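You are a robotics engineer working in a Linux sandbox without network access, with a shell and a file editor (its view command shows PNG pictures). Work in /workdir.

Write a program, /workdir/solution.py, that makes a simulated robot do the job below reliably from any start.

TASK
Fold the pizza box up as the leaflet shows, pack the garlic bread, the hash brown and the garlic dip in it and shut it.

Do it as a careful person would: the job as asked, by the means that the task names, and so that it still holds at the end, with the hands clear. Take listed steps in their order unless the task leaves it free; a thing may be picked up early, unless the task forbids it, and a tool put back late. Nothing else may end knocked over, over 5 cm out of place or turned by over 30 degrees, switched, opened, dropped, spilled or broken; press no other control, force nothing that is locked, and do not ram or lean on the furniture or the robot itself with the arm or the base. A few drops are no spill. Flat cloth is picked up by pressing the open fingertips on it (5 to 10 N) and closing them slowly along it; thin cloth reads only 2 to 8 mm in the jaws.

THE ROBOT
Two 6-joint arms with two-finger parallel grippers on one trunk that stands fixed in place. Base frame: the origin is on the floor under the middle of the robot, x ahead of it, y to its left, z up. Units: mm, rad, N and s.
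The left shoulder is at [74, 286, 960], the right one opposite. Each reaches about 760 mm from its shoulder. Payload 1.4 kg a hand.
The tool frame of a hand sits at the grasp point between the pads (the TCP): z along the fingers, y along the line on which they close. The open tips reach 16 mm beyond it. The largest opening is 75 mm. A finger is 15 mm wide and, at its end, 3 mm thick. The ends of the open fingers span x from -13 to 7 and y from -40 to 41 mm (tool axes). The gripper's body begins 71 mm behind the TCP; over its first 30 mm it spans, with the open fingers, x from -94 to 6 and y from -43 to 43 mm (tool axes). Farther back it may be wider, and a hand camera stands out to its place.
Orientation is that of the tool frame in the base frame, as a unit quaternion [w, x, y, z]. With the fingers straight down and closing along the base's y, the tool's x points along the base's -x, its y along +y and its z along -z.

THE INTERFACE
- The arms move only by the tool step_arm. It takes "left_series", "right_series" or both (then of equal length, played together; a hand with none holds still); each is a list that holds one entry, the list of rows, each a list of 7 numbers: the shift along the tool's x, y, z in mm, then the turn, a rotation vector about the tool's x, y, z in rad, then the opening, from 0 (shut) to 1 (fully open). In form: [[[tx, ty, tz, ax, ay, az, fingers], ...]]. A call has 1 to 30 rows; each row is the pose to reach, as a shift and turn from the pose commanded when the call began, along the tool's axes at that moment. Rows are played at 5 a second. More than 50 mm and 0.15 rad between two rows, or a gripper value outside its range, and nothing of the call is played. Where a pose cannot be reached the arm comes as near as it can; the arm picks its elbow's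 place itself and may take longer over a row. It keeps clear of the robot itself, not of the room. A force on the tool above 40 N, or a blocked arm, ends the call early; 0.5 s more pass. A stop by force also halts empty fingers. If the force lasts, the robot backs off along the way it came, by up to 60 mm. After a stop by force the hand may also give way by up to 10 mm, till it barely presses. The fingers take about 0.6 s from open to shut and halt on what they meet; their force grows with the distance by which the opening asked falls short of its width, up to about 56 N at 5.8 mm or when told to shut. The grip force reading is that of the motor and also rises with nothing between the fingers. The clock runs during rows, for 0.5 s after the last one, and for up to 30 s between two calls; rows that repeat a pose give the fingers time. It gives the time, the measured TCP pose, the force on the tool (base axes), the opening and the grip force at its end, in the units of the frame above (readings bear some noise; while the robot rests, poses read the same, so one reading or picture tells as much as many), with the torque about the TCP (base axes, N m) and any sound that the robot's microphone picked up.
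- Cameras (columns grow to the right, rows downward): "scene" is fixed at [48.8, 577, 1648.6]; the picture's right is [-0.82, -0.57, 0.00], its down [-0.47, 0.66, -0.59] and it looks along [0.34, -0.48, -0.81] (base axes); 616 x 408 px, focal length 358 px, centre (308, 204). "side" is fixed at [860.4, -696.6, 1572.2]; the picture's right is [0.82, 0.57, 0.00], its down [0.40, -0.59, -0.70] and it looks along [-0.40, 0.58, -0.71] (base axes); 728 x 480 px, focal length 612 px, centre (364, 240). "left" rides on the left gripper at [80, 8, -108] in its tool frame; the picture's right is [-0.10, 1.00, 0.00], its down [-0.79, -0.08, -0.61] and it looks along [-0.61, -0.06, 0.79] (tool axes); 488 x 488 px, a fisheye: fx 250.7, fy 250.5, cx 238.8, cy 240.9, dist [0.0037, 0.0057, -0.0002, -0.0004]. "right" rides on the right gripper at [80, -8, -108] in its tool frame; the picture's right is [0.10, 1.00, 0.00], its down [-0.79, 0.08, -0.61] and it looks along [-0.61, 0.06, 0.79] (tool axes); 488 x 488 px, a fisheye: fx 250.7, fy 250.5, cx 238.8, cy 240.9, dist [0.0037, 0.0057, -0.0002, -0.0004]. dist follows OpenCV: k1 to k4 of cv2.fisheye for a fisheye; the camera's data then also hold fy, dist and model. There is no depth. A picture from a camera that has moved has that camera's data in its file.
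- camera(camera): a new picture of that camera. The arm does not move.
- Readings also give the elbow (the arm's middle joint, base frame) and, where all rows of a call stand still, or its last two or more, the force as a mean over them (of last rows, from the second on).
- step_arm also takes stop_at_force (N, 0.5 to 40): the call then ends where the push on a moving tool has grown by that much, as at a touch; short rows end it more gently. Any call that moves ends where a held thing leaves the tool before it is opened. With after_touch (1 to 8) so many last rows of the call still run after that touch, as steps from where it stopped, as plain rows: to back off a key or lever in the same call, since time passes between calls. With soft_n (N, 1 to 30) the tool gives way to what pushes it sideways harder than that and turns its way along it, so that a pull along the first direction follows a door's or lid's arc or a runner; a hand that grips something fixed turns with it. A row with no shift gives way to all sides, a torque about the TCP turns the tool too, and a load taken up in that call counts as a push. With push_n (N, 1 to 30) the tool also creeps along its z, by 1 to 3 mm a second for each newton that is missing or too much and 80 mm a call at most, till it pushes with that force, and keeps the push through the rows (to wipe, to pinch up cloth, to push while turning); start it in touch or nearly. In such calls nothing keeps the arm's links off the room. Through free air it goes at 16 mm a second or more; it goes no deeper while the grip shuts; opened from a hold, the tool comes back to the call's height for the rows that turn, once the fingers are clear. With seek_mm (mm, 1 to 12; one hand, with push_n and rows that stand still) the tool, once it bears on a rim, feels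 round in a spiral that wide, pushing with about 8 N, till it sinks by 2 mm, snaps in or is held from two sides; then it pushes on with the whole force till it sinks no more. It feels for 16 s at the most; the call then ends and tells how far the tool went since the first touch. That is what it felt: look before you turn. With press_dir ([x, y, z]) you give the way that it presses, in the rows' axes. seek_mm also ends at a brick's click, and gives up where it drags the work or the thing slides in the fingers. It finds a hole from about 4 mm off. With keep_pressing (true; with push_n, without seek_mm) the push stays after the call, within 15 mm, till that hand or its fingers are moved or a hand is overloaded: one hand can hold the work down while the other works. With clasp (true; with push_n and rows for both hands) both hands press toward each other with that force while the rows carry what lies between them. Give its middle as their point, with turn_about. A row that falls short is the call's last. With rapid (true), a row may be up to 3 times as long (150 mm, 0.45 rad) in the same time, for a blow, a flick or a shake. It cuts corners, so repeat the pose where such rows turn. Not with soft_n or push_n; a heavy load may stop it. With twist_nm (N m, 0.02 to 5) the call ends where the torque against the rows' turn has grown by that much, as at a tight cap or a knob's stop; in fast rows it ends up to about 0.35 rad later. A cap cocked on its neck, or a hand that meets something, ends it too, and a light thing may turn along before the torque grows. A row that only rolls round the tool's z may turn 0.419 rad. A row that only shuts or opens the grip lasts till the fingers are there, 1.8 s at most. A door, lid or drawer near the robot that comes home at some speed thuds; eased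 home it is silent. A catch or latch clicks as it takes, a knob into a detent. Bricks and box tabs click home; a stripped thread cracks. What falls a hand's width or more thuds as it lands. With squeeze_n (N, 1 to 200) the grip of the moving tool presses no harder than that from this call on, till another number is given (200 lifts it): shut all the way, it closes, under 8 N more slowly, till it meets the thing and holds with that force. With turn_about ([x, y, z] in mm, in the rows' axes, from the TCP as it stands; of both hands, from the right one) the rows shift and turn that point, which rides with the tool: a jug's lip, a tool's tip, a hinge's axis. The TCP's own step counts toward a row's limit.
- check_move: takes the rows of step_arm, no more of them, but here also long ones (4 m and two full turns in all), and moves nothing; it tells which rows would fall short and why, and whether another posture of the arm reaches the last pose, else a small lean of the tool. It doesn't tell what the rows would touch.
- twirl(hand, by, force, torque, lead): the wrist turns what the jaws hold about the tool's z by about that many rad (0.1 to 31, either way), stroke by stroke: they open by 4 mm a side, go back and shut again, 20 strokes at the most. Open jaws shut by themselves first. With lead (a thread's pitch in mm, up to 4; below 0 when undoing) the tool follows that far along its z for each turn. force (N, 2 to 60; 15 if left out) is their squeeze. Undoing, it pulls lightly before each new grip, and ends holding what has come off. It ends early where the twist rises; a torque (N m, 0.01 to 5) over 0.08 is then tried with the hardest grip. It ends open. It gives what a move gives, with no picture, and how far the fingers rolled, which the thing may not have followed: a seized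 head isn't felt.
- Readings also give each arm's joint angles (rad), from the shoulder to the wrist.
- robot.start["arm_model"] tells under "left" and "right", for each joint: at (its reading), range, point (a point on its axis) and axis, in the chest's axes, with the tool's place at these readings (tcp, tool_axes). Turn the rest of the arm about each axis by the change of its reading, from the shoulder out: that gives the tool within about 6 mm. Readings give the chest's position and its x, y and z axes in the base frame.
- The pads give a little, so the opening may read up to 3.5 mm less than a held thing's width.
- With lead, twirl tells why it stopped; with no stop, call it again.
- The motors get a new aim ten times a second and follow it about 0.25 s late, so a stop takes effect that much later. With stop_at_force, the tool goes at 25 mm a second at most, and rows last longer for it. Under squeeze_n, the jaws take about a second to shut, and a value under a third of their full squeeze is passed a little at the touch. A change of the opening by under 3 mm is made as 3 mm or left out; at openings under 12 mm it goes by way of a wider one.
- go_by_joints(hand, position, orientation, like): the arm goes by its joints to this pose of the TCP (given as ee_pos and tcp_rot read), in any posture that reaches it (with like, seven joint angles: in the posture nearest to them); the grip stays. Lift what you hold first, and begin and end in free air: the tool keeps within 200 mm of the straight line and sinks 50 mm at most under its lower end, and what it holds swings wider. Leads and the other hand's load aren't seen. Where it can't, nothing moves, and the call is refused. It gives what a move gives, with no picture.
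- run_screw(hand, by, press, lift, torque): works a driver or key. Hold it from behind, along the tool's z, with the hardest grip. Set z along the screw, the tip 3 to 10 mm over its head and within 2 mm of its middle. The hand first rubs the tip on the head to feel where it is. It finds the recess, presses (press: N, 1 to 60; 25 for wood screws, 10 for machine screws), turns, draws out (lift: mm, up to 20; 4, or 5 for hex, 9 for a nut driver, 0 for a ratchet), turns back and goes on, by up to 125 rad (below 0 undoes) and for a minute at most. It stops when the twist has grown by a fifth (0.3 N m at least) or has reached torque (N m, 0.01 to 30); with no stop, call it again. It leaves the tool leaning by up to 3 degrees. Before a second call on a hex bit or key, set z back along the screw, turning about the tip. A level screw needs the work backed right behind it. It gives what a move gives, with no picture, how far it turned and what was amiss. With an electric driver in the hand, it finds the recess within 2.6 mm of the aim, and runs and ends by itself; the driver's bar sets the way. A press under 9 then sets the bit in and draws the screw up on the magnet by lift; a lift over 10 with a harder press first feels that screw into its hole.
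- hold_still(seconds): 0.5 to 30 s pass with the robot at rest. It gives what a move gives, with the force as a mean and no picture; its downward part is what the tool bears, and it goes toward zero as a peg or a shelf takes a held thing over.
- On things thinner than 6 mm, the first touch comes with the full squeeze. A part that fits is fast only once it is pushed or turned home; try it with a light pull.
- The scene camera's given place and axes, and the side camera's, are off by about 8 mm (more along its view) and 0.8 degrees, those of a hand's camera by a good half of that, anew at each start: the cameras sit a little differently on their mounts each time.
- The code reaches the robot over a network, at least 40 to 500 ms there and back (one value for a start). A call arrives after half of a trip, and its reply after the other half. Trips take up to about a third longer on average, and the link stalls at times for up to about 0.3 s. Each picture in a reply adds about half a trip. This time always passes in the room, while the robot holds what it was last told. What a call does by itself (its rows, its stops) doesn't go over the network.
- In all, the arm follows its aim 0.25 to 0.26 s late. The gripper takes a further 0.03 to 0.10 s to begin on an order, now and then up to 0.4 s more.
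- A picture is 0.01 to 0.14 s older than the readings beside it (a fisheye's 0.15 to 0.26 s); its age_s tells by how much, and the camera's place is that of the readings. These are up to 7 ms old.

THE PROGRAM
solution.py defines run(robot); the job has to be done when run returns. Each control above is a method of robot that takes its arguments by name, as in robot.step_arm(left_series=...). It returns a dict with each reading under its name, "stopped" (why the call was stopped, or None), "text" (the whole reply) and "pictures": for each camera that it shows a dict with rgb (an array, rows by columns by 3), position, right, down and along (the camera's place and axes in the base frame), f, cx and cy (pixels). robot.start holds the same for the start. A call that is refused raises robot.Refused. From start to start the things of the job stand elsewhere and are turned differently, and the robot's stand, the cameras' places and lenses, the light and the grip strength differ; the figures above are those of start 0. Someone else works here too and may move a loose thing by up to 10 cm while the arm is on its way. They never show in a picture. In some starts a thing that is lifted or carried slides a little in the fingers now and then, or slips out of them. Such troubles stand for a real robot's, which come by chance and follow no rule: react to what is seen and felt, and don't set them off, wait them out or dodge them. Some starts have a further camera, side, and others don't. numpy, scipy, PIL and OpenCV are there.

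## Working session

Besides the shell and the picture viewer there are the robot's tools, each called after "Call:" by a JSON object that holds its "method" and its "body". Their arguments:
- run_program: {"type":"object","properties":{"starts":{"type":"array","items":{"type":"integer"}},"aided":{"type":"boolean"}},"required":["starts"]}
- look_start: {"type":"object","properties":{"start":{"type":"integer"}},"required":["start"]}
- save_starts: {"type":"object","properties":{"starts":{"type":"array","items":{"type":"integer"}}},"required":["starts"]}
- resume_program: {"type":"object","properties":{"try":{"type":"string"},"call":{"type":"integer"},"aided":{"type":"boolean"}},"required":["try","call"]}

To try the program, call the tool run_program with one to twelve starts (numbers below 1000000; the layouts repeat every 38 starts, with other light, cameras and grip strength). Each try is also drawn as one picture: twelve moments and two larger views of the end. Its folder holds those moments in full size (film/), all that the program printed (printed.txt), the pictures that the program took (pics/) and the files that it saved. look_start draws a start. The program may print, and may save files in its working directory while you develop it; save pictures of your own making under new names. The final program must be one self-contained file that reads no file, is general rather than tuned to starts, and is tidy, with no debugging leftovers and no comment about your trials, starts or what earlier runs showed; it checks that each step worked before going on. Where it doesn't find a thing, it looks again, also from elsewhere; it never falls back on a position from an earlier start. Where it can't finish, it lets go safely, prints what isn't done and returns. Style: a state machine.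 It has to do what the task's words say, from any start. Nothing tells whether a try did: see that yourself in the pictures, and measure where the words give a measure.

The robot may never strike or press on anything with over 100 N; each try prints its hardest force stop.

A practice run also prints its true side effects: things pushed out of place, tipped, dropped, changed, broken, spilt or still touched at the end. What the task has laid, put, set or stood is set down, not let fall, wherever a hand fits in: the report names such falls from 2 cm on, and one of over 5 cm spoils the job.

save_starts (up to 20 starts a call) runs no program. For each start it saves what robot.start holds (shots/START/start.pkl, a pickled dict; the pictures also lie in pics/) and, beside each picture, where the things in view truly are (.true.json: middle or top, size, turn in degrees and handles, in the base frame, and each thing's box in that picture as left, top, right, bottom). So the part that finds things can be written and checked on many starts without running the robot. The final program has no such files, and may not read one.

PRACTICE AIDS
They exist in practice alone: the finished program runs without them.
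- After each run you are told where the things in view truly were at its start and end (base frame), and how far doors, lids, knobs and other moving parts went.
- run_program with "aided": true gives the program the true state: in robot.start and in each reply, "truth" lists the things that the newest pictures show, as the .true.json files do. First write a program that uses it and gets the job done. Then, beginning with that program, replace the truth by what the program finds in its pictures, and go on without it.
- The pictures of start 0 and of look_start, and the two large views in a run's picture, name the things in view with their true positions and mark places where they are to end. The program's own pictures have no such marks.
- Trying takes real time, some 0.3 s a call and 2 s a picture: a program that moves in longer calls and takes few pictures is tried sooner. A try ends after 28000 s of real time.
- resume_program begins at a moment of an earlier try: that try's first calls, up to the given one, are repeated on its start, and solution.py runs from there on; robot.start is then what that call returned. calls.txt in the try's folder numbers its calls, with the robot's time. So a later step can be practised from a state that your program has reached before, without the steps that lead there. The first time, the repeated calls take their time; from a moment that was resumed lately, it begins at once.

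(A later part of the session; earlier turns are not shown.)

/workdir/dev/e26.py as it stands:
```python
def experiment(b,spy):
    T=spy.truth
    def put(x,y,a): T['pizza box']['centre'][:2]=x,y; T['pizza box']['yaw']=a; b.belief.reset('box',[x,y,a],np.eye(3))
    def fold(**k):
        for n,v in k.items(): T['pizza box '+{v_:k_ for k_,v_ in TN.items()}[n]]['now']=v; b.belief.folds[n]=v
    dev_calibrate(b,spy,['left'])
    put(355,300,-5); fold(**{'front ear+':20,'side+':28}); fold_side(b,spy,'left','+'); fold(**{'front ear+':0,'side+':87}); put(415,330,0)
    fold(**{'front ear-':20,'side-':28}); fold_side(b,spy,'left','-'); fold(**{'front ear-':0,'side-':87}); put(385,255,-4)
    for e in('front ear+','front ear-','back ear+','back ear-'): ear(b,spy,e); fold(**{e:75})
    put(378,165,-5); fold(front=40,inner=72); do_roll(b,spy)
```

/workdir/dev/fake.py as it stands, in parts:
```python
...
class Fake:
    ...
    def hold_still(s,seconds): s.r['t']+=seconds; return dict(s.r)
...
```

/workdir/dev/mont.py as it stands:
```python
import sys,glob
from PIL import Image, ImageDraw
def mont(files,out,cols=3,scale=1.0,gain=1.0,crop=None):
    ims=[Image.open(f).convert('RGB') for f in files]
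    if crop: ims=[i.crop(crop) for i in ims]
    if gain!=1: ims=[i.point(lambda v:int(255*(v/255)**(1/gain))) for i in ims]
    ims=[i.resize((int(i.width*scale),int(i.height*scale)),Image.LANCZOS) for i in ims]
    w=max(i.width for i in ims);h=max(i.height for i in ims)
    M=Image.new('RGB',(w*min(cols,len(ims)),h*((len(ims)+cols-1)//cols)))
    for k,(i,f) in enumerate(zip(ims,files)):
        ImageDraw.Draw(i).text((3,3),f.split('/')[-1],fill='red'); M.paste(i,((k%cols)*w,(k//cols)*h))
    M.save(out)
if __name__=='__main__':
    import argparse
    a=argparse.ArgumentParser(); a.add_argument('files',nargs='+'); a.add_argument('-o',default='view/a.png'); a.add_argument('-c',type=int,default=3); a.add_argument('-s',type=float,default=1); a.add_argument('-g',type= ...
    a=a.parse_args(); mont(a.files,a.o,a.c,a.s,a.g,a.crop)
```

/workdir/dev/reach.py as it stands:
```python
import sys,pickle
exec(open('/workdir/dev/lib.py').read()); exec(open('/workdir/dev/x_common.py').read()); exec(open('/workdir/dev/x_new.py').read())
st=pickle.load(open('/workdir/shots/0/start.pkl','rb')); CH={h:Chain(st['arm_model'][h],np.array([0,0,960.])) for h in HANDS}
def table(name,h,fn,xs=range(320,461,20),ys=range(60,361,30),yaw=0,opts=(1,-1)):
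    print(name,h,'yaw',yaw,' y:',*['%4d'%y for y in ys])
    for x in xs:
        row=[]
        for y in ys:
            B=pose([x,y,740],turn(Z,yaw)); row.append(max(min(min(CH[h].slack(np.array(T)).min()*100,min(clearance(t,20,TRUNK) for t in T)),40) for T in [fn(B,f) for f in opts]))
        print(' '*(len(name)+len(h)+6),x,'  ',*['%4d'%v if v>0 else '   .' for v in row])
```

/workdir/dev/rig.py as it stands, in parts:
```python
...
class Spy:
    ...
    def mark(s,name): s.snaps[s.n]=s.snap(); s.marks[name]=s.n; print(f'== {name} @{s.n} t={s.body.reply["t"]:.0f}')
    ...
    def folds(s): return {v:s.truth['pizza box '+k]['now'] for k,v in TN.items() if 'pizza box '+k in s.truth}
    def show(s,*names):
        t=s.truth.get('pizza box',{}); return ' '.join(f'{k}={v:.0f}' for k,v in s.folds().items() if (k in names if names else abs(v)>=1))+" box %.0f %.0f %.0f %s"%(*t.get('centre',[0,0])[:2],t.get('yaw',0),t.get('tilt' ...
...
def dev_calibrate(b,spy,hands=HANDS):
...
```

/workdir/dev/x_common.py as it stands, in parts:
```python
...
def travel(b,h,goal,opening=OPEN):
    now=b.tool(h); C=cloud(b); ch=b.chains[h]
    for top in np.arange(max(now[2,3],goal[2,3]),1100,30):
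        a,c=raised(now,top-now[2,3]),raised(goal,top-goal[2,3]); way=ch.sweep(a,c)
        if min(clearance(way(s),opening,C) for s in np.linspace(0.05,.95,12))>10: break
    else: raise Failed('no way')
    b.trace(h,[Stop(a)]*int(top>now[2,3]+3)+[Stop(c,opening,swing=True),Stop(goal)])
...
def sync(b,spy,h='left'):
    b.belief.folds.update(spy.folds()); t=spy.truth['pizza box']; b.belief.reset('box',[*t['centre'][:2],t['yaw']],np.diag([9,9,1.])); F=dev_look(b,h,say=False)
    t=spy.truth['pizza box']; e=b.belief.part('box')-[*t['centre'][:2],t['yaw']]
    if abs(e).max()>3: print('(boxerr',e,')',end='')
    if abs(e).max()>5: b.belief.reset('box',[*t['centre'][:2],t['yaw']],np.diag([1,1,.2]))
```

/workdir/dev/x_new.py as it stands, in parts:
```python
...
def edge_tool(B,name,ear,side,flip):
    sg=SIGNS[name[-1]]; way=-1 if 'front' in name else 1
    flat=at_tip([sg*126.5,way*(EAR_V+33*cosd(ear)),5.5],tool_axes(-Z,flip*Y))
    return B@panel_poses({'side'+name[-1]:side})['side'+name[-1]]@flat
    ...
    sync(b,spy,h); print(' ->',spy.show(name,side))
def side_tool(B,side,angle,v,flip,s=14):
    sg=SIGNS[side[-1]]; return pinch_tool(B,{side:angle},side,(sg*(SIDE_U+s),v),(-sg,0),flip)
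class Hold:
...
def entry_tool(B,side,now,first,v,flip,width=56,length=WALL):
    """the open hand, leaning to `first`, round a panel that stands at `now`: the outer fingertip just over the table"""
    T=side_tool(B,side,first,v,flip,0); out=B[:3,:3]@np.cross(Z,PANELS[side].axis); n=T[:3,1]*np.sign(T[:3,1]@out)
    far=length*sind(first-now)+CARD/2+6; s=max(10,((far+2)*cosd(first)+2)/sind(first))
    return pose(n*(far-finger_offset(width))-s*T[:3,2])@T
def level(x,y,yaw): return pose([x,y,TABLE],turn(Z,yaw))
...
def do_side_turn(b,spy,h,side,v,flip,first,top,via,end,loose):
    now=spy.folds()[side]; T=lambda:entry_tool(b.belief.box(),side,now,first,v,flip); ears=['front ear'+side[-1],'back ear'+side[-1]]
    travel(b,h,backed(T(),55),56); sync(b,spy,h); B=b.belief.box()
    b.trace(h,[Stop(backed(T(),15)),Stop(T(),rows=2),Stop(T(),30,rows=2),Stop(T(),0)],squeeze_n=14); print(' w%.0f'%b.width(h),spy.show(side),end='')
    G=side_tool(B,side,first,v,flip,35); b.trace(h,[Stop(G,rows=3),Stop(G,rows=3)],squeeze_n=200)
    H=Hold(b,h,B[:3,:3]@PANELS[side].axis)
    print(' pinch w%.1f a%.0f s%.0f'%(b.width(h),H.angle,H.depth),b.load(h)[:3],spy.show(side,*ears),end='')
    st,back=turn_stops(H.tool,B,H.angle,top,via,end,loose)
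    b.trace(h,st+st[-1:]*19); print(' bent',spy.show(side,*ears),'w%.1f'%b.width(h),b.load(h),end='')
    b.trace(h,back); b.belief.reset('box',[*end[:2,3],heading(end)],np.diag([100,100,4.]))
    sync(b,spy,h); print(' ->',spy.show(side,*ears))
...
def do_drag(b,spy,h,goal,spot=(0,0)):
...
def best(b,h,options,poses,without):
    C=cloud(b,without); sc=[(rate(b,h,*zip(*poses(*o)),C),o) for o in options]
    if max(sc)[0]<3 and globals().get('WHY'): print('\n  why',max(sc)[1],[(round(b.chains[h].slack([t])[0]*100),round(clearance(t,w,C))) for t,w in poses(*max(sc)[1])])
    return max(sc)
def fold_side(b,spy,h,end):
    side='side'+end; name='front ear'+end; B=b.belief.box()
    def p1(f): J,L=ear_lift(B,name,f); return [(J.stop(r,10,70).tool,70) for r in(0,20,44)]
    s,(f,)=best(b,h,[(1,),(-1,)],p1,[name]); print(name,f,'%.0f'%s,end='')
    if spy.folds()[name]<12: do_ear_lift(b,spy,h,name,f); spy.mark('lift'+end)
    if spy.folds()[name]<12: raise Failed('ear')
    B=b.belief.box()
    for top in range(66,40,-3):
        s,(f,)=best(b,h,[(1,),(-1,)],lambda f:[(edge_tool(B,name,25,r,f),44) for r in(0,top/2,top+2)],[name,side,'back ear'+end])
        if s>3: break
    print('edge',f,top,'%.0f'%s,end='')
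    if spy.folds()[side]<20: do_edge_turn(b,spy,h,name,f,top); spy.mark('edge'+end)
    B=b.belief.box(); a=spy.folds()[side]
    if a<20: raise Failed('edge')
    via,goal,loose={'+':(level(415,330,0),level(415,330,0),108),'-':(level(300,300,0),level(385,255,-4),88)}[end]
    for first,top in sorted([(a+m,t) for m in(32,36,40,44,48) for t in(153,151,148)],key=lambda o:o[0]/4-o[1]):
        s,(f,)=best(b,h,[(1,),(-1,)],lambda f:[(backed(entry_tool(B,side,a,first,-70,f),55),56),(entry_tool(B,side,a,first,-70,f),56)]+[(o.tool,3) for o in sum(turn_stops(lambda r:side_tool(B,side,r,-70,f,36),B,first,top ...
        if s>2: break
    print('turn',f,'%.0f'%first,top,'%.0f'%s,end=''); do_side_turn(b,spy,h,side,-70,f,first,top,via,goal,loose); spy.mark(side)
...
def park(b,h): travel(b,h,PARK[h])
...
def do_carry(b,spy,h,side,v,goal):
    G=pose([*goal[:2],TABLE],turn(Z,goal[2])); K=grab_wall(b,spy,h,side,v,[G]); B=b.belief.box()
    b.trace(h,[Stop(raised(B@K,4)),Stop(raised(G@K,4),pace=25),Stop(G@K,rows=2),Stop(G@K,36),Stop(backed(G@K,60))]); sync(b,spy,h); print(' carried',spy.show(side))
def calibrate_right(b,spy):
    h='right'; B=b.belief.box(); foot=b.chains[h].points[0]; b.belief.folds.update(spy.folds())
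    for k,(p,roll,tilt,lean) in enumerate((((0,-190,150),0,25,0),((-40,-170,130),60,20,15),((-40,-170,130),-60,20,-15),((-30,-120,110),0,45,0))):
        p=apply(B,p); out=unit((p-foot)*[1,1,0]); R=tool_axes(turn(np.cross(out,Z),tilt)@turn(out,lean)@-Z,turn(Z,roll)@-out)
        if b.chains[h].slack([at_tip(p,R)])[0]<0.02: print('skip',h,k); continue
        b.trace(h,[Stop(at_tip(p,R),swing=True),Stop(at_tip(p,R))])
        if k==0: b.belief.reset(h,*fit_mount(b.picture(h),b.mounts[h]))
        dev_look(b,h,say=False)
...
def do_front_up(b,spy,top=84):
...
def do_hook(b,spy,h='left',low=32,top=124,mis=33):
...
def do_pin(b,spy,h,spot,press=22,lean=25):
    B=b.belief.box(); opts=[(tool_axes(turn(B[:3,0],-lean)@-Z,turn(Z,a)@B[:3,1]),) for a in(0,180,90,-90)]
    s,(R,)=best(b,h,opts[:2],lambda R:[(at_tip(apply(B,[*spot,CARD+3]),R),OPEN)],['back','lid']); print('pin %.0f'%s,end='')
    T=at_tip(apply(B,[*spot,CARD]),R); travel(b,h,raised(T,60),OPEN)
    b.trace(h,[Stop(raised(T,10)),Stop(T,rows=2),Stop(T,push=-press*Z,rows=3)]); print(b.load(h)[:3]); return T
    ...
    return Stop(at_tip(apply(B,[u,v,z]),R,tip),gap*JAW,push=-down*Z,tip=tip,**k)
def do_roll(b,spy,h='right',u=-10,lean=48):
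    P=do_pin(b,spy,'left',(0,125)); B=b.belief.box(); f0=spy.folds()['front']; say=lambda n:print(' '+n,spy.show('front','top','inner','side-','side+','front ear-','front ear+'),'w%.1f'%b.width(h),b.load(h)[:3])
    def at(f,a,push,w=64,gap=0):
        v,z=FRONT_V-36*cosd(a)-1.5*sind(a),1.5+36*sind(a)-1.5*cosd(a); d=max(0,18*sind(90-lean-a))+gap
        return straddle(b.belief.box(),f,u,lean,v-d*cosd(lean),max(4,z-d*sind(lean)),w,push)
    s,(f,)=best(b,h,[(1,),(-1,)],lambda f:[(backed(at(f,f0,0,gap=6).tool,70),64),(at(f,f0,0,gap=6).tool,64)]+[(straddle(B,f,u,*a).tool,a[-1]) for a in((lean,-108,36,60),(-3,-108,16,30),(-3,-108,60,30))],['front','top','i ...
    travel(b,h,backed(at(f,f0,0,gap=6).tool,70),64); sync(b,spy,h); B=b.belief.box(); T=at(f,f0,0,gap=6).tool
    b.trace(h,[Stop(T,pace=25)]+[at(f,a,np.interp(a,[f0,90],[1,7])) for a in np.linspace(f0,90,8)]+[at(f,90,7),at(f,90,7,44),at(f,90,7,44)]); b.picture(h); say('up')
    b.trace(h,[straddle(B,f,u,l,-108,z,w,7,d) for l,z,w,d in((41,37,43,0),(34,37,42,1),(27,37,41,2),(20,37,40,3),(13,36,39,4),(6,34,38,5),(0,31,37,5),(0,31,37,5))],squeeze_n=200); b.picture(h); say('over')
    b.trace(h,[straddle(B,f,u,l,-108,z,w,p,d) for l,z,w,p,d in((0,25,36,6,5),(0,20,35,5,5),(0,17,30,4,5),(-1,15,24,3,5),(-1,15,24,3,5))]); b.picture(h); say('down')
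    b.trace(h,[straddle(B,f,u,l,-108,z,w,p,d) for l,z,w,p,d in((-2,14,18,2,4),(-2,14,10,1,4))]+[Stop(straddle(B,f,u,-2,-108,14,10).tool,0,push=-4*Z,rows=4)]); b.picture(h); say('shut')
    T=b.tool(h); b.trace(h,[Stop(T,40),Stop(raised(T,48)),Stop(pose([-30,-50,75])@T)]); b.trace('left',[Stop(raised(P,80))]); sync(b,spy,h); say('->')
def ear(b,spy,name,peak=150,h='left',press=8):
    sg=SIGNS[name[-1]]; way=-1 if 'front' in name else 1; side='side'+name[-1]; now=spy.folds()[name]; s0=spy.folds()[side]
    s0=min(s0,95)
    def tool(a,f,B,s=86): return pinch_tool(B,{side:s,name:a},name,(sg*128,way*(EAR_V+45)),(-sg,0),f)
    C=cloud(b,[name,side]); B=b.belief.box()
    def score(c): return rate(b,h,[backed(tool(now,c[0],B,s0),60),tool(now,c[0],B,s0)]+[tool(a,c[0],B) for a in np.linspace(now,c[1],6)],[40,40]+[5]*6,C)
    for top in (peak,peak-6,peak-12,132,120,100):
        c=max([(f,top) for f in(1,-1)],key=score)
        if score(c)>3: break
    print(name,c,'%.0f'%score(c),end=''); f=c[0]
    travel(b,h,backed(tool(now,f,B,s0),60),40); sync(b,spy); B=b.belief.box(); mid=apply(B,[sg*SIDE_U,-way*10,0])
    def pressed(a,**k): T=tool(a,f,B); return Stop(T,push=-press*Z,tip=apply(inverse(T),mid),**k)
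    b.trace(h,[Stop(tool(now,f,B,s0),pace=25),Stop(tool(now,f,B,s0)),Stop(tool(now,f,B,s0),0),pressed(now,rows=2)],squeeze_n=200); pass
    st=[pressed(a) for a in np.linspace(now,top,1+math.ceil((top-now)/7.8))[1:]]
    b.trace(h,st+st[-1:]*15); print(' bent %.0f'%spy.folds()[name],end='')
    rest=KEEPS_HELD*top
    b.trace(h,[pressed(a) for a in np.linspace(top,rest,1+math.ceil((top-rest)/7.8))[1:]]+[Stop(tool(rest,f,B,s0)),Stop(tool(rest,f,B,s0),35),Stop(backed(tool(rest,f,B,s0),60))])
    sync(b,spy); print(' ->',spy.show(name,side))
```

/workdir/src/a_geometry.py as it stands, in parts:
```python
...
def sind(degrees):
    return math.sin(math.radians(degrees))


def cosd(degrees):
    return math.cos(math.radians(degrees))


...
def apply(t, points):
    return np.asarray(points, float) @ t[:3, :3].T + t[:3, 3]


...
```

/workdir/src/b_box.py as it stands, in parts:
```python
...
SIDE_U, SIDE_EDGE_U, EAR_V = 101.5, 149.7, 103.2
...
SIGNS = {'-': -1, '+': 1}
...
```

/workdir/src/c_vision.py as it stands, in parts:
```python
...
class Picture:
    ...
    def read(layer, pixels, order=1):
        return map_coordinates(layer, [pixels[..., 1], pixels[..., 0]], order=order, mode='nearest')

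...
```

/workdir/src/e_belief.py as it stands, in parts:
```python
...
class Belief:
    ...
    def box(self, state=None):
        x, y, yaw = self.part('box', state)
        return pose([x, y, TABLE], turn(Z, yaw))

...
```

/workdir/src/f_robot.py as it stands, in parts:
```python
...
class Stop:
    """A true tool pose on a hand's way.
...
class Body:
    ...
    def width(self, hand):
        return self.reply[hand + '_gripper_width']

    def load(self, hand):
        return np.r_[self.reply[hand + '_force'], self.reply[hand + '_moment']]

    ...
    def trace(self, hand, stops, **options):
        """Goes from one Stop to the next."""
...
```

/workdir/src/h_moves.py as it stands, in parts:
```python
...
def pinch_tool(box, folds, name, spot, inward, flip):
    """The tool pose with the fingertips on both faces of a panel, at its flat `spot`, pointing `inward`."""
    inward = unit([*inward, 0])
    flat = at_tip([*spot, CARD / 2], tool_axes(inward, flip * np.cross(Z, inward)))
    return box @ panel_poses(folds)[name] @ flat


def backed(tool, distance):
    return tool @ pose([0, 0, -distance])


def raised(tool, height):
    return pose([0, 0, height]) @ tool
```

```bash
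cd /workdir; python3 dev/mont.py runs/040_start35/pics/*_right.png -o view/a.png -c 3 -s 0.9 -g 1.3; cat runs/040_start35/printed.txt | tail -20; ls view; cat runs/041_start17/printed.txt | tail -30
```

```text
hook 1 8 w2.2 front=35 top=17 inner=24 box 387 258 -7 
 bent side-=71 side+=76 front ear-=82 front ear+=82 back ear-=74 back ear+=74 front=18 top=14 inner=122 wing+=1 box 388 254 -6  [-1.3  0.6  3.3  0.1  0.   0.1]
 -> side-=71 side+=76 front ear-=76 front ear+=69 back ear-=74 back ear+=74 front=31 top=6 inner=68 wing+=1 box 388 252 -7 
== hook @124 t=315
grab side- -1 10 w2.2 carried side-=75 box 378 163 -5 
== carry @129 t=326
pin 9[ 1.6 -1.1 30.7]
roll -1 -5
 up side-=72 side+=73 front ear-=105 front ear+=105 front=94 top=4 inner=60 box 379 162 -5 3 w44.8 [-1.1 -4.2  2.4]
 over side-=74 side+=74 front ear-=113 front ear+=114 front=96 top=13 inner=62 box 379 162 -5  w37.2 [  2.4 -14.1  31.5]
FAILED the right arm stopped: stopped in row 3 (right hand): the force on the tool passed its limit at 46 N (the readings are from after the stop); the commanded pose is now the measured one
a.png
b.png
m_scene0.png
m_scene1.png
m_scene2.png
m_side0.png
m_side1.png
m_side2.png
mosaic.png
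== edge+ @24 t=48
turn -1 75 140 0 10 w18 side+=40 box 342 303 -3  pinch w2.5 a73 s37 [0.  0.7 0.2] side+=69 front ear+=13 back ear+=0 box 343 302 -2 3 bent side+=136 front ear+=-2 back ear+=-2 box 323 304 -3 1 w2.5 [-0.4 -0.7  0.2  0.   0.2 -0. ] -> side+=77 front ear+=6 back ear+=-1 box 339 300 -2 
== side+ @31 t=70
flatten side+ 1 -50 20 flat side+=140 front ear+=-10 back ear+=-10 box 339 300 -2  w23.0 g4 [ 3.5 -1.5 14. ] -> side+=82 front ear+=-0 back ear+=0 box 324 301 -2 
== flat+ @36 t=86
 drag  box 409 330 0 
== carry @39 t=92
front ear- 1 19 took w65.1 g5 [-0.1 -0.5 24.5] bent front ear-=45 box 410 335 -1  w54.6 g9 [-1.4 -5.9 12.8] -> front ear-=18 box 410 335 -1 
== lift- @45 t=108
edge -1 48 6 edge w41.4 side-=-0 front ear-=18 box 410 335 -1  bent side-=48 front ear-=18 box 411 336 -1  w41.4 [-1.9 -1.3  6.6  0.1 -0.2 -0. ] -> side-=24 front ear-=18 box 411 337 -1 
== edge- @51 t=123
turn 1 72 140 -50 4 w13 side-=24 box 425 339 1  pinch w2.2 a70 s40 [0.7 1.7 0.8] side-=67 front ear-=18 back ear-=1 box 423 337 -1  bent side-=138 front ear-=-4 back ear-=-5 box 371 341 1  w2.0 [-0.5 -0.6  3.3  0.2 -0.2  0.1] -> side-=78 front ear-=6 back ear-=-1 box 368 344 0 
== side- @58 t=145
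flatten side- 1 0 30 flat side-=138 front ear-=-9 back ear-=-9 box 368 344 0  w23.4 g5 [-2.2  0.9 16.1] -> side-=81 front ear-=-0 back ear-=-1 box 383 345 1 
== flat- @63 t=157
grab side- -1 13 w2.4 look left 123 0.40 1.0 [-2.4 -0.9 -0. ] {}
 carried side-=80 box 383 252 -4 
== carry @68 t=169
front ear+ (1, 132) 13 w 2.1 [3.  4.3 8.  0.7 0.  0. ] bent side+=88 front ear+=131 box 382 251 -5  [-1.7  0.1  8.3  0.8 -0.3  0. ] -> side+=82 front ear+=74 box 382 251 -5 
front ear- (1, 132) 21 w 2.0 [-1.6  3.4  9.3  0.5 -0.1  0.1] bent side-=89 front ear-=129 box 378 249 -3  [ 1.2 -0.8  3.9  0.7  0.1  0. ] -> side-=81 front ear-=73 box 378 250 -3 
back ear+ (-1, 132) 23 w 2.1 [ 2.2 -4.2  8.6 -0.6  0.1  0. ] bent side+=88 back ear+=131 box 379 251 -2  [-0.8  1.9  8.  -0.8 -0.2  0.1] -> side+=82 back ear+=74 box 379 251 -2 
back ear- (-1, 132) 34 w 2.0 [-1.6 -3.4  9.2 -0.5 -0.  -0.1] bent side-=90 back ear-=131 box 378 254 -3  [ 0.1  2.2  4.5 -0.8  0.2 -0.1] -> side-=81 back ear-=74 box 378 252 -3 
== ears @96 t=239
 look right 194 0.55 2.6 [-3.2  8.3  2.4] {}
 look right 226 0.56 2.0 [ 0.2 -1.8 -1.7] {}
 look right 179 0.59 2.0 [-1.  -0.3 -0.8] {}
 look right 179 0.52 2.7 [ 0.9 -0.7  0. ] {}
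== calr @107 t=260
grab side- 1 17 w2.4 carried side-=80 box 383 246 -8 
grab side- -1 18FAILED the left arm stopped: left hand out of reach, approached as far as the arm can: row 12 (row 12: the arm would meet the robot's body; short by 0.0 mm and 0.122 rad)
```

View /workdir/view/a.png

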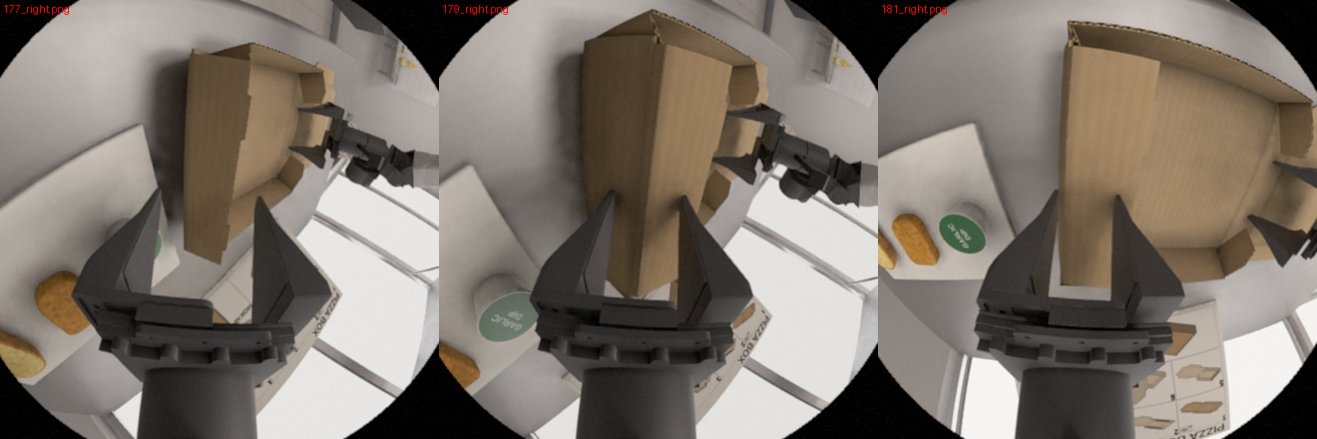

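```bash
cd /workdir; python3 - <<'E'
s=open('dev/x_new.py').read()
s=s.replace("""def side_tool(B,side,angle,v,flip,s=14):
    sg=SIGNS[side[-1]]; return pinch_tool(B,{side:angle},side,(sg*(SIDE_U+s),v),(-sg,0),flip)""",
"""def side_tool(B,side,angle,v,flip,s=14,lean=0):
    sg=SIGNS[side[-1]]; return pinch_tool(B,{side:angle},side,(sg*(SIDE_U+s),v),(-sg*cosd(lean),-sind(lean)),flip)
def wait(b,s): b.reply=b.robot.hold_still(seconds=s)""")
s=s.replace("""b.trace(h,st+st[-1:]*19); print(' bent',spy.show(side,*ears)""","""b.trace(h,st+st[-1:]*2); wait(b,12 if side=='side+' else 6); print(' bent',spy.show(side,*ears)""")
s=s.replace("'-':(level(300,300,0),level(385,255,-4),88)}[end]","'-':(level(360,300,0),level(385,255,-4),80)}[end]")
s=s.replace("for t in(153,151,148)]","for t in((153,151,148) if end=='+' else (136,132))]")
s=s.replace("""b.trace(h,st+st[-1:]*15); print(' bent %.0f'%spy.folds()[name],end='')""","""b.trace(h,st+st[-1:]); wait(b,8 if 'front' in name else 4); print(' bent %.0f'%spy.folds()[name],end='')""")
s=s.replace("def do_roll(b,spy,h='right',u=-10,lean=48):\n    P=do_pin(b,spy,'left',(0,125));","""def hold_side(b,spy,h='left',side='side-',v=72,lean=20,press=8):
    B=b.belief.box(); a=spy.folds()[side]; T=lambda r,f:side_tool(b.belief.box(),side,r,v,f,24,lean)
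    s,(f,)=best(b,h,[(1,),(-1,)],lambda f:[(T(a,f),30),(T(91,f),3),(backed(T(a,f),60),36)],[side]); print('hold',f,'%.0f'%s,end='')
    travel(b,h,backed(T(a,f),60),36); sync(b,spy,h); mid=apply(B,[-SIDE_U,20,0]); P=T(91,f)
    b.trace(h,[Stop(T(a,f),pace=25),Stop(T(a,f)),Stop(T(a,f),0),Stop(P,rows=3),Stop(P,push=-press*Z,rows=3)],squeeze_n=200); print(' w%.1f'%b.width(h),spy.show('side-','side+'),b.load(h)); return P
def do_roll(b,spy,h='right',u=10,lean=48):
    P=hold_side(b,spy); spy.mark('held');""")
s=s.replace("b.trace('left',[Stop(raised(P,80))]); sync(b,spy,h); say('->')","b.trace('left',[Stop(P,rows=2),Stop(P,36),Stop(backed(P,70))]); sync(b,spy,h); say('->')")
open('dev/x_new.py','w').write(s)
E
cat > dev/e28.py <<'E'
def experiment(b,spy):
    dev_calibrate(b,spy,['left']); spy.mark('cal')
    do_drag(b,spy,'left',(355,300,0)); spy.mark('drag')
    fold_side(b,spy,'left','+')
    fold_side(b,spy,'left','-')
    for e in('front ear+','front ear-','back ear+','back ear-'): ear(b,spy,e,150 if 'front' in e else 140)
    spy.mark('ears')
    park(b,'left'); calibrate_right(b,spy); park(b,'right'); spy.mark('calr')
    do_carry(b,spy,"left","side-",0,(385,245,-8))
    do_front_up(b,spy); park(b,'right'); spy.mark('front')
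    do_hook(b,spy); spy.mark('hook')
    do_carry(b,spy,"left","side-",0,(385,165,-5)); spy.mark("carry")
    do_roll(b,spy); spy.mark('roll')
E
sed -i 's/put(378,165,-5)/put(385,165,-5)/' dev/e26.py; dev/mk dev/e26.py; python3 dev/fake.py 35 2>&1 | cut -c1-200
```

```text
box [405. 235. -11.]  box 405 235 -11 
front ear+ 1 -4edge -1 60 4turn -1 76 153 9 w0 side+=28 box 355 300 -5  pinch w0.0 a76 s35 [0.7 0.2 0.3] side+=28 front ear+=20 back ear+=0 box 355 300 -5  bent side+=28 front ear+=20 back ear+=0 box 
== side+ @11 t=38
front ear- 1 -0edge -1 48 4turn 1 68 136 3 w0 side-=28 box 415 330 0  pinch w0.0 a68 s35 [0.7 0.2 0.3] side-=28 front ear-=20 back ear-=0 box 415 330 0  bent side-=28 front ear-=20 back ear-=0 box 415
== side- @17 t=57
front ear+ (1, 150) 21 bent 0 -> side+=87 front ear+=0 box 385 255 -4 
front ear- (1, 150) 33 bent 0 -> side-=87 front ear-=0 box 385 255 -4 
back ear+ (-1, 150) 31 bent 0 -> side+=87 back ear+=0 box 385 255 -4 
back ear- (-1, 150) 40 bent 0 -> side-=87 back ear-=0 box 385 255 -4 
hold 1 18 w0.0 side-=87 side+=87 box 385 165 -5  [ 0.7  0.2  0.3 -0.   0.   0. ]
== held @39 t=145
roll -1 -10
 up side-=87 side+=87 front ear-=75 front ear+=75 front=40 top=0 inner=72 box 385 165 -5  w44.0 [-0.7  0.8  0.3]
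 over side-=87 side+=87 front ear-=75 front ear+=75 front=40 top=0 inner=72 box 385 165 -5  w37.0 [-0.7  0.8  0.3]
 down side-=87 side+=87 front ear-=75 front ear+=75 front=40 top=0 inner=72 box 385 165 -5  w24.0 [-0.7  0.8  0.3]
 shut side-=87 side+=87 front ear-=75 front ear+=75 front=40 top=0 inner=72 box 385 165 -5  w0.0 [-0.7  0.8  0.3]
 -> side-=87 side+=87 front ear-=75 front ear+=75 front=40 top=0 inner=72 box 385 165 -5  w40.0 [-0.7  0.8  0.3]
```

```bash
cd /workdir; echo "WHY=1" >> solution.py; python3 dev/fake.py 35 2>&1 | cut -c1-200 | grep -A1 "held" ; python3 dev/fake.py 35 2>&1 | cut -c1-200 | grep why
```

```text
== held @39 t=145

  why (1,) [(62, -2), (70, -1), (47, -4)]
  why (1,) [(71, 40), (66, 40), (10, -12)]
  why (-1,) [(34, 40), (33, 40), (-3, -4)]
  why (-1,) [(-44, 40), (-35, 40), (-10, 40), (17, 40), (38, 40), (58, 40), (70, 40), (70, 40), (71, 40), (71, 40), (66, 40), (55, 40), (46, 40), (37, 37), (31, 23), (16, 9), (31, 23), (36, 36), (45, 
  why (-1,) [(-39, 40), (-16, 40), (10, 40), (32, 40), (53, 40), (70, 40), (70, 40), (71, 40), (71, 40), (67, 40), (56, 40), (46, 40), (37, 38), (31, 24), (16, 9), (31, 23), (36, 36), (45, 40), (56, 4
  why (-1,) [(-44, 40), (-35, 40), (-8, 40), (19, 40), (41, 40), (62, 40), (70, 40), (71, 40), (71, 40), (71, 40), (61, 40), (50, 40), (40, 40), (33, 28), (25, 14), (32, 27), (38, 39), (47, 40), (58, 
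  why (1,) [(-26, 40), (9, 40), (27, 40), (46, 40), (50, 40), (50, 40), (50, 40), (50, 40), (50, 40), (50, 40), (48, 40), (39, 40), (31, 37), (25, 23), (8, 9), (25, 23), (31, 36), (39, 40), (50, 40), 
  why (-1,) [(-39, 40), (-16, 40), (9, 40), (31, 40), (51, 40), (70, 40), (70, 40), (71, 40), (71, 40), (70, 40), (58, 40), (49, 40), (39, 40), (32, 28), (25, 14), (32, 27), (38, 39), (47, 40), (58, 4
  why (1,) [(0, 40), (24, 40), (40, 40), (50, 40), (50, 40), (50, 40), (50, 40), (50, 40), (50, 40), (48, 40), (39, 40), (31, 38), (25, 24), (8, 9), (25, 23), (31, 36), (39, 40), (50, 40), (50, 40), (
  why (1,) [(-26, 40), (9, 40), (28, 40), (48, 40), (50, 40), (50, 40), (50, 40), (50, 40), (50, 40), (50, 40), (43, 40), (34, 40), (27, 28), (16, 14), (26, 27), (32, 39), (41, 40), (50, 40), (50, 40)
  why (1,) [(59, 0), (51, 0), (48, 1)]
  why (-1,) [(24, 40), (35, 40), (-38, 10)]
  why (-1,) [(24, 40), (34, 40), (-31, 14)]
  why (-1,) [(24, 40), (34, 40), (-23, 18)]
  why (-1,) [(24, 40), (33, 40), (-16, 23)]
  why (-1,) [(24, 40), (33, 40), (-9, 27)]
  why (-1,) [(24, 40), (32, 40), (-2, 31)]
  why (1,) [(-8, 12), (-8, 25), (3, 31), (15, 40), (26, 40), (38, 40), (49, 40), (61, 40), (68, 40), (55, 40), (43, 40), (29, 40), (15, 40), (30, 40), (45, 40), (60, 40), (69, 40), (56, 40), (43, 40),
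  why (1,) [(-2, 13), (-2, 31), (10, 40), (21, 40), (32, 40), (43, 40), (53, 40), (64, 40), (65, 40), (53, 40), (41, 40), (28, 40), (15, 40), (30, 40), (45, 40), (60, 40), (69, 40), (56, 40), (43, 40)
  why (-1,) [(53, 24), (58, 0), (61, 27), (-10, 30), (-10, 40)]
```

```bash
cd /workdir; sed -i "s/def do_roll(b,spy,h='right',u=10,lean=48)/def do_roll(b,spy,h='right',u=-15,lean=48)/" dev/x_new.py; sed -i 's/(385,165,-5)/(380,162,-5)/' dev/e28.py; dev/mk dev/e28.py
```

```text
(no output)
```

Call:
{"method": "run_program", "body": {"starts": [35,17], "aided": true}}

```text
start 35: the program ran to its end; ended at 132 s after 48 calls; force stops 1, the hardest at 40 N; side effects: order box left side is still touched; picture: runs/043_start35/film.png
truly, at the start (base frame, mm): pizza box middle [405.0, 235.0, 741.0], turned -11.0 degrees; garlic bread middle [444.0, -226.0, 760.0], turned -170.0 degrees; pizza box inside top [406.0, 237.0, 743.0], turned -11.0 degrees; hash brown middle [444.0, -136.0, 759.0], turned -180.0 degrees; garlic dip middle [415.0, -56.0, 764.0], turned -162.0 degrees; pizza box left front ear middle [257.0, 129.0, 741.0], turned to -0.0 degrees (shut 90.0, open 0.0); pizza box front wall middle [380.0, 107.0, 741.0], turned to -0.0 degrees (shut 90.0, open 0.0); pizza box wall top middle [375.0, 80.0, 741.0], turned to 0.0 degrees (shut 90.0, open 0.0); pizza box inner wall middle [370.0, 53.0, 741.0], turned to 0.0 degrees (shut 90.0, open 0.0); pizza box left side middle [282.0, 259.0, 741.0], turned to 0.0 degrees (shut 90.0, open 0.0); pizza box right front ear middle [503.0, 81.0, 741.0], turned to -0.0 degrees (shut 90.0, open 0.0); order board middle [435.0, -142.0, 745.0], turned -174.0 degrees; pizza box right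 side middle [529.0, 211.0, 741.0], turned to 0.0 degrees (shut 90.0, open 0.0); pizza box left back ear middle [307.0, 387.0, 741.0], turned to 0.0 degrees (shut 90.0, open 0.0); pizza box back wall middle [431.0, 363.0, 741.0], turned to -0.0 degrees (shut 90.0, open 0.0); pizza box right back ear middle [554.0, 339.0, 741.0], turned to 0.0 degrees (shut 90.0, open 0.0)
truly, at the end (base frame, mm): pizza box middle [435.0, 328.0, 741.0], turned 1.0 degrees; garlic bread middle [444.0, -226.0, 760.0], turned -170.0 degrees; pizza box inside top [435.0, 330.0, 743.0], turned 1.0 degrees; hash brown middle [444.0, -136.0, 759.0], turned -180.0 degrees; garlic dip middle [415.0, -56.0, 764.0], turned -162.0 degrees; pizza box left front ear middle [323.0, 196.0, 765.0], turned to 20.5 degrees (shut 90.0, open 0.0); pizza box left side middle [315.0, 327.0, 757.0], turned to 39.8 degrees (shut 90.0, open 0.0); pizza box front wall middle [437.0, 197.0, 742.0], turned to 0.2 degrees (shut 90.0, open 0.0); pizza box wall top middle [437.0, 170.0, 742.0], turned to 0.3 degrees (shut 90.0, open 0.0); pizza box inner wall middle [437.0, 143.0, 742.0], turned to 1.1 degrees (shut 90.0, open 0.0); pizza box left back ear middle [314.0, 457.0, 757.0], turned to 1.0 degrees (shut 90.0, open 0.0); pizza box back wall middle [434.0, 459.0, 741.0], turned to 0.0 degrees (shut 90.0, open 0.0); pizza box right side middle [537.0, 329.0, 766.0], turned to 90.2 degrees (shut 90.0, open 0.0); pizza box right front ear middle [549.0, 199.0, 766.0], turned to -21.2 degrees (shut 90.0, open 0.0); order board middle [435.0, -142.0, 745.0], turned -174.0 degrees; pizza box right back ear middle [546.0, 457.0, 765.0], turned to -23.0 degrees (shut 90.0, open 0.0)
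truly, parts that move: pizza box left front ear turns from 90 (shut) to 0 (open) degrees: -0 at the start, -0 to 50.4 on the way, 20.5 at the end; pizza box front wall turns from 90 (shut) to 0 (open) degrees: -0 at the start, -0 to 0.2 on the way, 0.2 at the end; pizza box wall top turns from 90 (shut) to 0 (open) degrees: 0 at the start, 0 to 0.3 on the way, 0.3 at the end; pizza box inner wall turns from 90 (shut) to 0 (open) degrees: 0 at the start, 0 to 1.2 on the way, 1.1 at the end; pizza box left side turns from 90 (shut) to 0 (open) degrees: 0 at the start, -0.1 to 47.3 on the way, 39.8 at the end; pizza box right front ear turns from 90 (shut) to 0 (open) degrees: -0 at the start, -44.2 to 45.7 on the way, -21.2 at the end; pizza box right side turns from 90 (shut) to 0 (open) degrees: 0 at the start, -0.2 to 151.9 on the way, 90.2 at the end; pizza box left back ear turns from 90 (shut) to 0 (open) degrees: 0 at the start, 0 to 1.1 on the way, 1 at the end
box [404.  235.3 -11. ]  box 405 235 -11 
== cal @9 t=14
 drag  box 358 299 -3 
== drag @12 t=20
front ear+ 1 40 took w65.0 g12 [-1.8  0.4 22.1] bent front ear+=46 box 358 301 -3  w56.0 g4 [-1.3 -2.7 13.7] -> front ear+=19 box 357 303 -3 
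== lift+ @18 t=36
edge -1 60 6 edge w41.4 side+=0 front ear+=18 box 359 303 -3  bent side+=60 front ear+=16 box 360 303 -3  w41.4 [ 0.9 -0.8  6.5  0.1  0.2 -0. ] -> side+=31 front ear+=15 box 360 303 -3 
== edge+ @24 t=52
turn -1 75 153 8 w20 side+=37 box 353 305 -4  pinch w3.4 a74 s36 [0.8 0.3 0.4] side+=68 front ear+=15 back ear+=0 box 356 303 -3 2 bent side+=152 front ear+=-44 back ear+=-45 box 400 329 0  w2.2 [-0.1  0.7  4.5 -0.   0.2 -0.1] -> side+=91 front ear+=-21 back ear+=-23 box 406 326 0 
== side+ @32 t=85
front ear- 1 15 took w66.1 g5 [ 0.5 -0.1 27.2] bent front ear-=50 box 406 324 0  w61.0 g4 [-2.2 -1.  17.1] -> front ear-=21 box 406 325 0 
== lift- @38 t=103
edge -1 48 8 edge w41.4 side-=0 front ear-=21 box 405 325 0  bent side-=47 front ear-=20 box 409 326 0  w41.4 [-0.6  0.3  8.2  0.2 -0.3 -0. ] -> side-=24 front ear-=20 box 409 325 0 
== edge- @44 t=118
turn 1 72 136 8 w18 side-=25 box 421 328 1 FAILED the left arm stopped: stopped in row 2 (left hand): the force on the tool passed its limit at 40 N (the readings are from after the stop); the commanded pose is now the measured one

start 17: the program ran to its end; ended at 154 s after 59 calls; force stops 0; side effects: none; picture: runs/043_start17/film.png
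truly, at the start (base frame, mm): pizza box middle [364.0, 249.0, 741.0], turned -5.0 degrees; garlic bread middle [362.0, -241.0, 760.0], turned -176.0 degrees; pizza box inside top [364.0, 250.0, 743.0], turned -5.0 degrees; hash brown middle [372.0, -151.0, 759.0], turned 174.0 degrees; garlic dip middle [353.0, -68.0, 764.0], turned -168.0 degrees; order board middle [362.0, -156.0, 745.0], turned 180.0 degrees; pizza box inner wall middle [347.0, 65.0, 741.0], turned to 0.0 degrees (shut 90.0, open 0.0); pizza box left front ear middle [227.0, 128.0, 741.0], turned to 0.0 degrees (shut 90.0, open 0.0); pizza box wall top middle [349.0, 91.0, 741.0], turned to -0.0 degrees (shut 90.0, open 0.0); pizza box front wall middle [352.0, 119.0, 741.0], turned to -0.0 degrees (shut 90.0, open 0.0); pizza box left side middle [238.0, 260.0, 741.0], turned to 0.0 degrees (shut 90.0, open 0.0); pizza box right front ear middle [477.0, 105.0, 741.0], turned to -0.0 degrees (shut 90.0, open 0.0); pizza box right side middle [489.0, 237.0, 741.0], turned to 0.0 degrees (shut 90.0, open 0.0); pizza box left back ear middle [250.0, 390.0, 741.0], turned to 0.0 degrees (shut 90.0, open 0.0); pizza box back wall middle [375.0, 379.0, 741.0], turned to -0.0 degrees (shut 90.0, open 0.0); pizza box right back ear middle [500.0, 367.0, 741.0], turned to 0.0 degrees (shut 90.0, open 0.0)
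truly, at the end (base frame, mm): pizza box middle [391.0, 264.0, 742.0], turned -3.0 degrees; garlic bread middle [362.0, -241.0, 760.0], turned -176.0 degrees; pizza box inside top [391.0, 266.0, 743.0], turned -3.0 degrees; hash brown middle [372.0, -151.0, 759.0], turned 174.0 degrees; garlic dip middle [353.0, -68.0, 764.0], turned -168.0 degrees; pizza box right front ear middle [495.0, 127.0, 766.0], turned to -19.6 degrees (shut 90.0, open 0.0); pizza box wall top middle [382.0, 106.0, 742.0], turned to 0.6 degrees (shut 90.0, open 0.0); pizza box front wall middle [384.0, 134.0, 742.0], turned to -0.1 degrees (shut 90.0, open 0.0); pizza box inner wall middle [381.0, 79.0, 742.0], turned to 1.0 degrees (shut 90.0, open 0.0); pizza box right side middle [493.0, 258.0, 766.0], turned to 89.7 degrees (shut 90.0, open 0.0); order board middle [362.0, -156.0, 745.0], turned 180.0 degrees; pizza box left front ear middle [282.0, 138.0, 766.0], turned to 8.2 degrees (shut 90.0, open 0.0); pizza box leaflet middle [707.0, 274.0, 873.0], turned -81.0 degrees; pizza box left side middle [285.0, 270.0, 765.0], turned to 78.6 degrees (shut 90.0, open 0.0); pizza box right back ear middle [510.0, 386.0, 765.0], turned to -21.4 degrees (shut 90.0, open 0.0); pizza box back wall middle [399.0, 395.0, 742.0], turned to -0.0 degrees (shut 90.0, open 0.0)
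truly, parts that move: pizza box inner wall turns from 90 (shut) to 0 (open) degrees: 0 at the start, 0 to 1 on the way, 1 at the end; pizza box left front ear turns from 90 (shut) to 0 (open) degrees: 0 at the start, 0 to 44.9 on the way, 8.2 at the end; pizza box wall top turns from 90 (shut) to 0 (open) degrees: -0 at the start, -0 to 0.7 on the way, 0.6 at the end; pizza box front wall turns from 90 (shut) to 0 (open) degrees: -0 at the start, -0.3 to 0.2 on the way, -0.1 at the end; pizza box left side turns from 90 (shut) to 0 (open) degrees: 0 at the start, -0.1 to 134.2 on the way, 78.6 at the end; pizza box right front ear turns from 90 (shut) to 0 (open) degrees: -0 at the start, -41.6 to 44.6 on the way, -19.6 at the end; pizza box right side turns from 90 (shut) to 0 (open) degrees: 0 at the start, -0.1 to 151.2 on the way, 89.7 at the end; pizza box left back ear turns from 90 (shut) to 0 (open) degrees: 0 at the start, -0.1 to 0.9 on the way, -0.1 at the end
box [364.1 249.4  -5.1]  box 364 249 -5 
== cal @9 t=13
 drag  box 352 292 -5 
 drag  box 353 297 -5 
 drag  box 353 297 -5 
== drag @18 t=26
front ear+ 1 40 took w63.1 g9 [ 1.3 -0.9 17.3] bent front ear+=45 box 353 300 -4  w54.9 g11 [-1.5 -3.8 12.7] -> front ear+=18 box 353 301 -4 
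== lift+ @24 t=41
edge -1 60 3 edge w41.2 side+=0 front ear+=17 box 353 301 -4  bent side+=59 front ear+=15 box 351 302 -4  w41.2 [ 0.6 -0.7  6.8  0.1  0.2  0. ] -> side+=31 front ear+=14 box 355 302 -5 
== edge+ @30 t=57
turn -1 75 153 9 w16 side+=38 box 344 305 -6  pinch w2.5 a73 s37 [ 1.3 -0.5  0.6] side+=70 front ear+=14 back ear+=0 box 346 303 -5 2 bent side+=151 front ear+=-42 back ear+=-42 box 396 331 0  w2.1 [-1.8 -0.9  3.9 -0.   0.3  0. ] -> side+=90 front ear+=-20 back ear+=-22 box 401 329 0 
== side+ @38 t=89
front ear- 1 9 took w62.9 g6 [-1.4 -0.3 17.7] bent front ear-=45 box 403 334 0  w54.5 g8 [-0.2 -4.5  9.3] -> front ear-=17 box 403 335 -1 
== lift- @44 t=106
edge -1 48 9 edge w41.2 side-=-0 front ear-=17 box 403 335 -1  bent side-=48 front ear-=16 box 403 335 -1  w41.2 [-2.  -1.1  6.1  0.1 -0.1 -0. ] -> side-=24 front ear-=17 box 402 335 -1 
== edge- @50 t=121
turn 1 72 136 2 w15 side-=25 box 414 337 0  pinch w2.1 a70 s41 [ 0.8 -0.2  1.4] side-=68 front ear-=17 back ear-=1 box 413 336 -1 1 bent side-=134 front ear-=0 back ear-=-0 box 379 308 1  w2.0 [ 0.6  1.3  2.7  0.3 -0.1 -0.1] -> side-=79 front ear-=8 back ear-=-0 box 391 264 -3 
== side- @58 t=147
front ear+ (1, 100) -12FAILED the left arm stopped: left hand out of reach, approached as far as the arm can: row 26 (row 26: joint 6 at its end (1 is at the shoulder); short by 13.0 mm and 0.14 rad)
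```

```bash
cd /workdir; python3 dev/calls.py 043_start35 45 48 left side-; python3 dev/calls.py 043_start17 51 55 left side-;  python3 dev/calls.py 043_start35 25 28 left side+; ls runs/043_start35/film
```

```text
45 -110,-69,74 / -166,-70,56 z 18,0 w56 g0 F 0,0,1 box 409,325,0 24 
47 -125,-69,16 / -142,-69,11 z 18,-0 w18 g11 F -1,0,3 box 421,328,1 25 
48 -126,-67,25 / -135,-67,21 z 22,1 w9 g48 F -7,-1,20 box 434,328,1 39 STOP
51 -111,-71,75 / -166,-71,57 z 18,0 w57 g0 F -0,1,0 box 402,335,-1 24 
53 -127,-71,16 / -141,-71,11 z 18,0 w15 g12 F -1,0,3 box 414,337,0 25 
54 -113,-71,40 / -115,-71,39 z 20,1 w2 g56 F 1,-0,1 box 413,336,-1 68 
55 -75,-69,29 / -77,-69,31 z -45,3 w2 g55 F -0,0,3 box 379,308,1 134 
25 156,-69,59 / 100,-70,74 z -15,0 w56 g0 F -2,0,1 box 360,303,-3 31 
27 132,-67,11 / 112,-68,16 z -15,0 w20 g7 F -0,1,4 box 353,305,-4 37 
28 111,-68,36 / 107,-68,37 z -16,1 w3 g11 F 1,0,0 box 356,303,-3 68 
00_0s.png
01_11s.png
02_16s.png
03_31s.png
04_43s.png
05_49s.png
06_64s.png
07_69s.png
08_89s.png
09_107s.png
10_116s.png
11_132s.png
```

```bash
cd /workdir; cat > /tmp/r1.py <<'E'
exec(open('/workdir/dev/reach.py').read())
ys=range(240,361,30); xs=range(300,461,20)
for top in (60,68): table('edge- %d'%top,'left',lambda B,f:[edge_tool(B,'front ear-',20,top,f)],xs,ys,opts=(-1,))
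table('edge- 0','left',lambda B,f:[edge_tool(B,'front ear-',20,0,f)],xs,ys,opts=(-1,))
for first in (66,72): table('entry- %d'%first,'left',lambda B,f:[backed(entry_tool(B,'side-',36,first,-70,f),55),entry_tool(B,'side-',36,first,-70,f)],xs,ys)
table('edge+ 66','left',lambda B,f:[edge_tool(B,'front ear+',20,66,f)],xs,ys,opts=(-1,))
table('edge+ 0','left',lambda B,f:[edge_tool(B,'front ear+',20,0,f)],xs,ys,opts=(-1,))
for first in (66,72): table('entry+ %d'%first,'left',lambda B,f:[backed(entry_tool(B,'side+',36,first,-70,f),55),entry_tool(B,'side+',36,first,-70,f)],xs,ys)
E
python3 /tmp/r1.py | awk '{printf "%s%s", $0, (NR%10==0?"\n":"\n")}' | sed 's/^ *//' | paste - - - - - - - - - - | sed 's/\t/ | /g; s/  */ /g'
```

```text
edge- 60 left yaw 0 y: 240 270 300 330 360 | 300 17 18 18 18 18 | 320 10 13 15 16 17 | 340 3 6 8 9 10 | 360 . . 1 2 3 | 380 . . . . . | 400 . . . . . | 420 . . . . . | 440 . . . . . | 460 . . . . .
edge- 68 left yaw 0 y: 240 270 300 330 360 | 300 1 4 7 8 9 | 320 . . 0 1 2 | 340 . . . . . | 360 . . . . . | 380 . . . . . | 400 . . . . . | 420 . . . . . | 440 . . . . . | 460 . . . . .
edge- 0 left yaw 0 y: 240 270 300 330 360 | 300 . . . . . | 320 . . . . . | 340 . . . . . | 360 . . 1 11 8 | 380 . . 6 19 16 | 400 . . 9 22 24 | 420 . 1 12 24 32 | 440 . 5 15 26 37 | 460 . 8 17 27 38
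entry- 66 left yaw 0 y: 240 270 300 330 360 | 300 . . . . . | 320 . . . . . | 340 . . . . . | 360 . . . . . | 380 . . . . . | 400 17 13 4 . . | 420 28 19 11 4 . | 440 33 24 17 10 6 | 460 38 30 23 17 12
entry- 72 left yaw 0 y: 240 270 300 330 360 | 300 . . . . . | 320 . . . . . | 340 . . . . . | 360 3 3 1 . . | 380 11 11 6 . . | 400 30 20 12 6 1 | 420 35 27 19 13 8 | 440 40 33 26 20 16 | 460 40 40 33 28 24
edge+ 66 left yaw 0 y: 240 270 300 330 360 | 300 . . . . . | 320 . . . . . | 340 . . . . . | 360 8 8 1 . . | 380 12 12 9 4 0 | 400 12 12 12 12 9 | 420 12 12 12 12 12 | 440 12 12 12 12 12 | 460 12 12 12 12 12
edge+ 0 left yaw 0 y: 240 270 300 330 360 | 300 10 17 25 33 40 | 320 12 19 26 33 40 | 340 13 20 27 34 40 | 360 15 21 28 35 40 | 380 16 22 29 35 40 | 400 18 24 30 36 40 | 420 19 25 30 36 40 | 440 20 25 31 37 40 | 460 . . 1 17 24
entry+ 66 left yaw 0 y: 240 270 300 330 360 | 300 4 6 7 7 6 | 320 . . . . . | 340 . . . . . | 360 . . . . . | 380 . . . . . | 400 . . . . . | 420 . . . . . | 440 . . . . . | 460 . . . . .
entry+ 72 left yaw 0 y: 240 270 300 330 360 | 300 23 24 25 25 25 | 320 16 17 18 18 18 | 340 7 9 10 10 9 | 360 . . . . . | 380 . . . . . | 400 . . . . . | 420 . . . . . | 440 . . . . . | 460 . . . . .
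```

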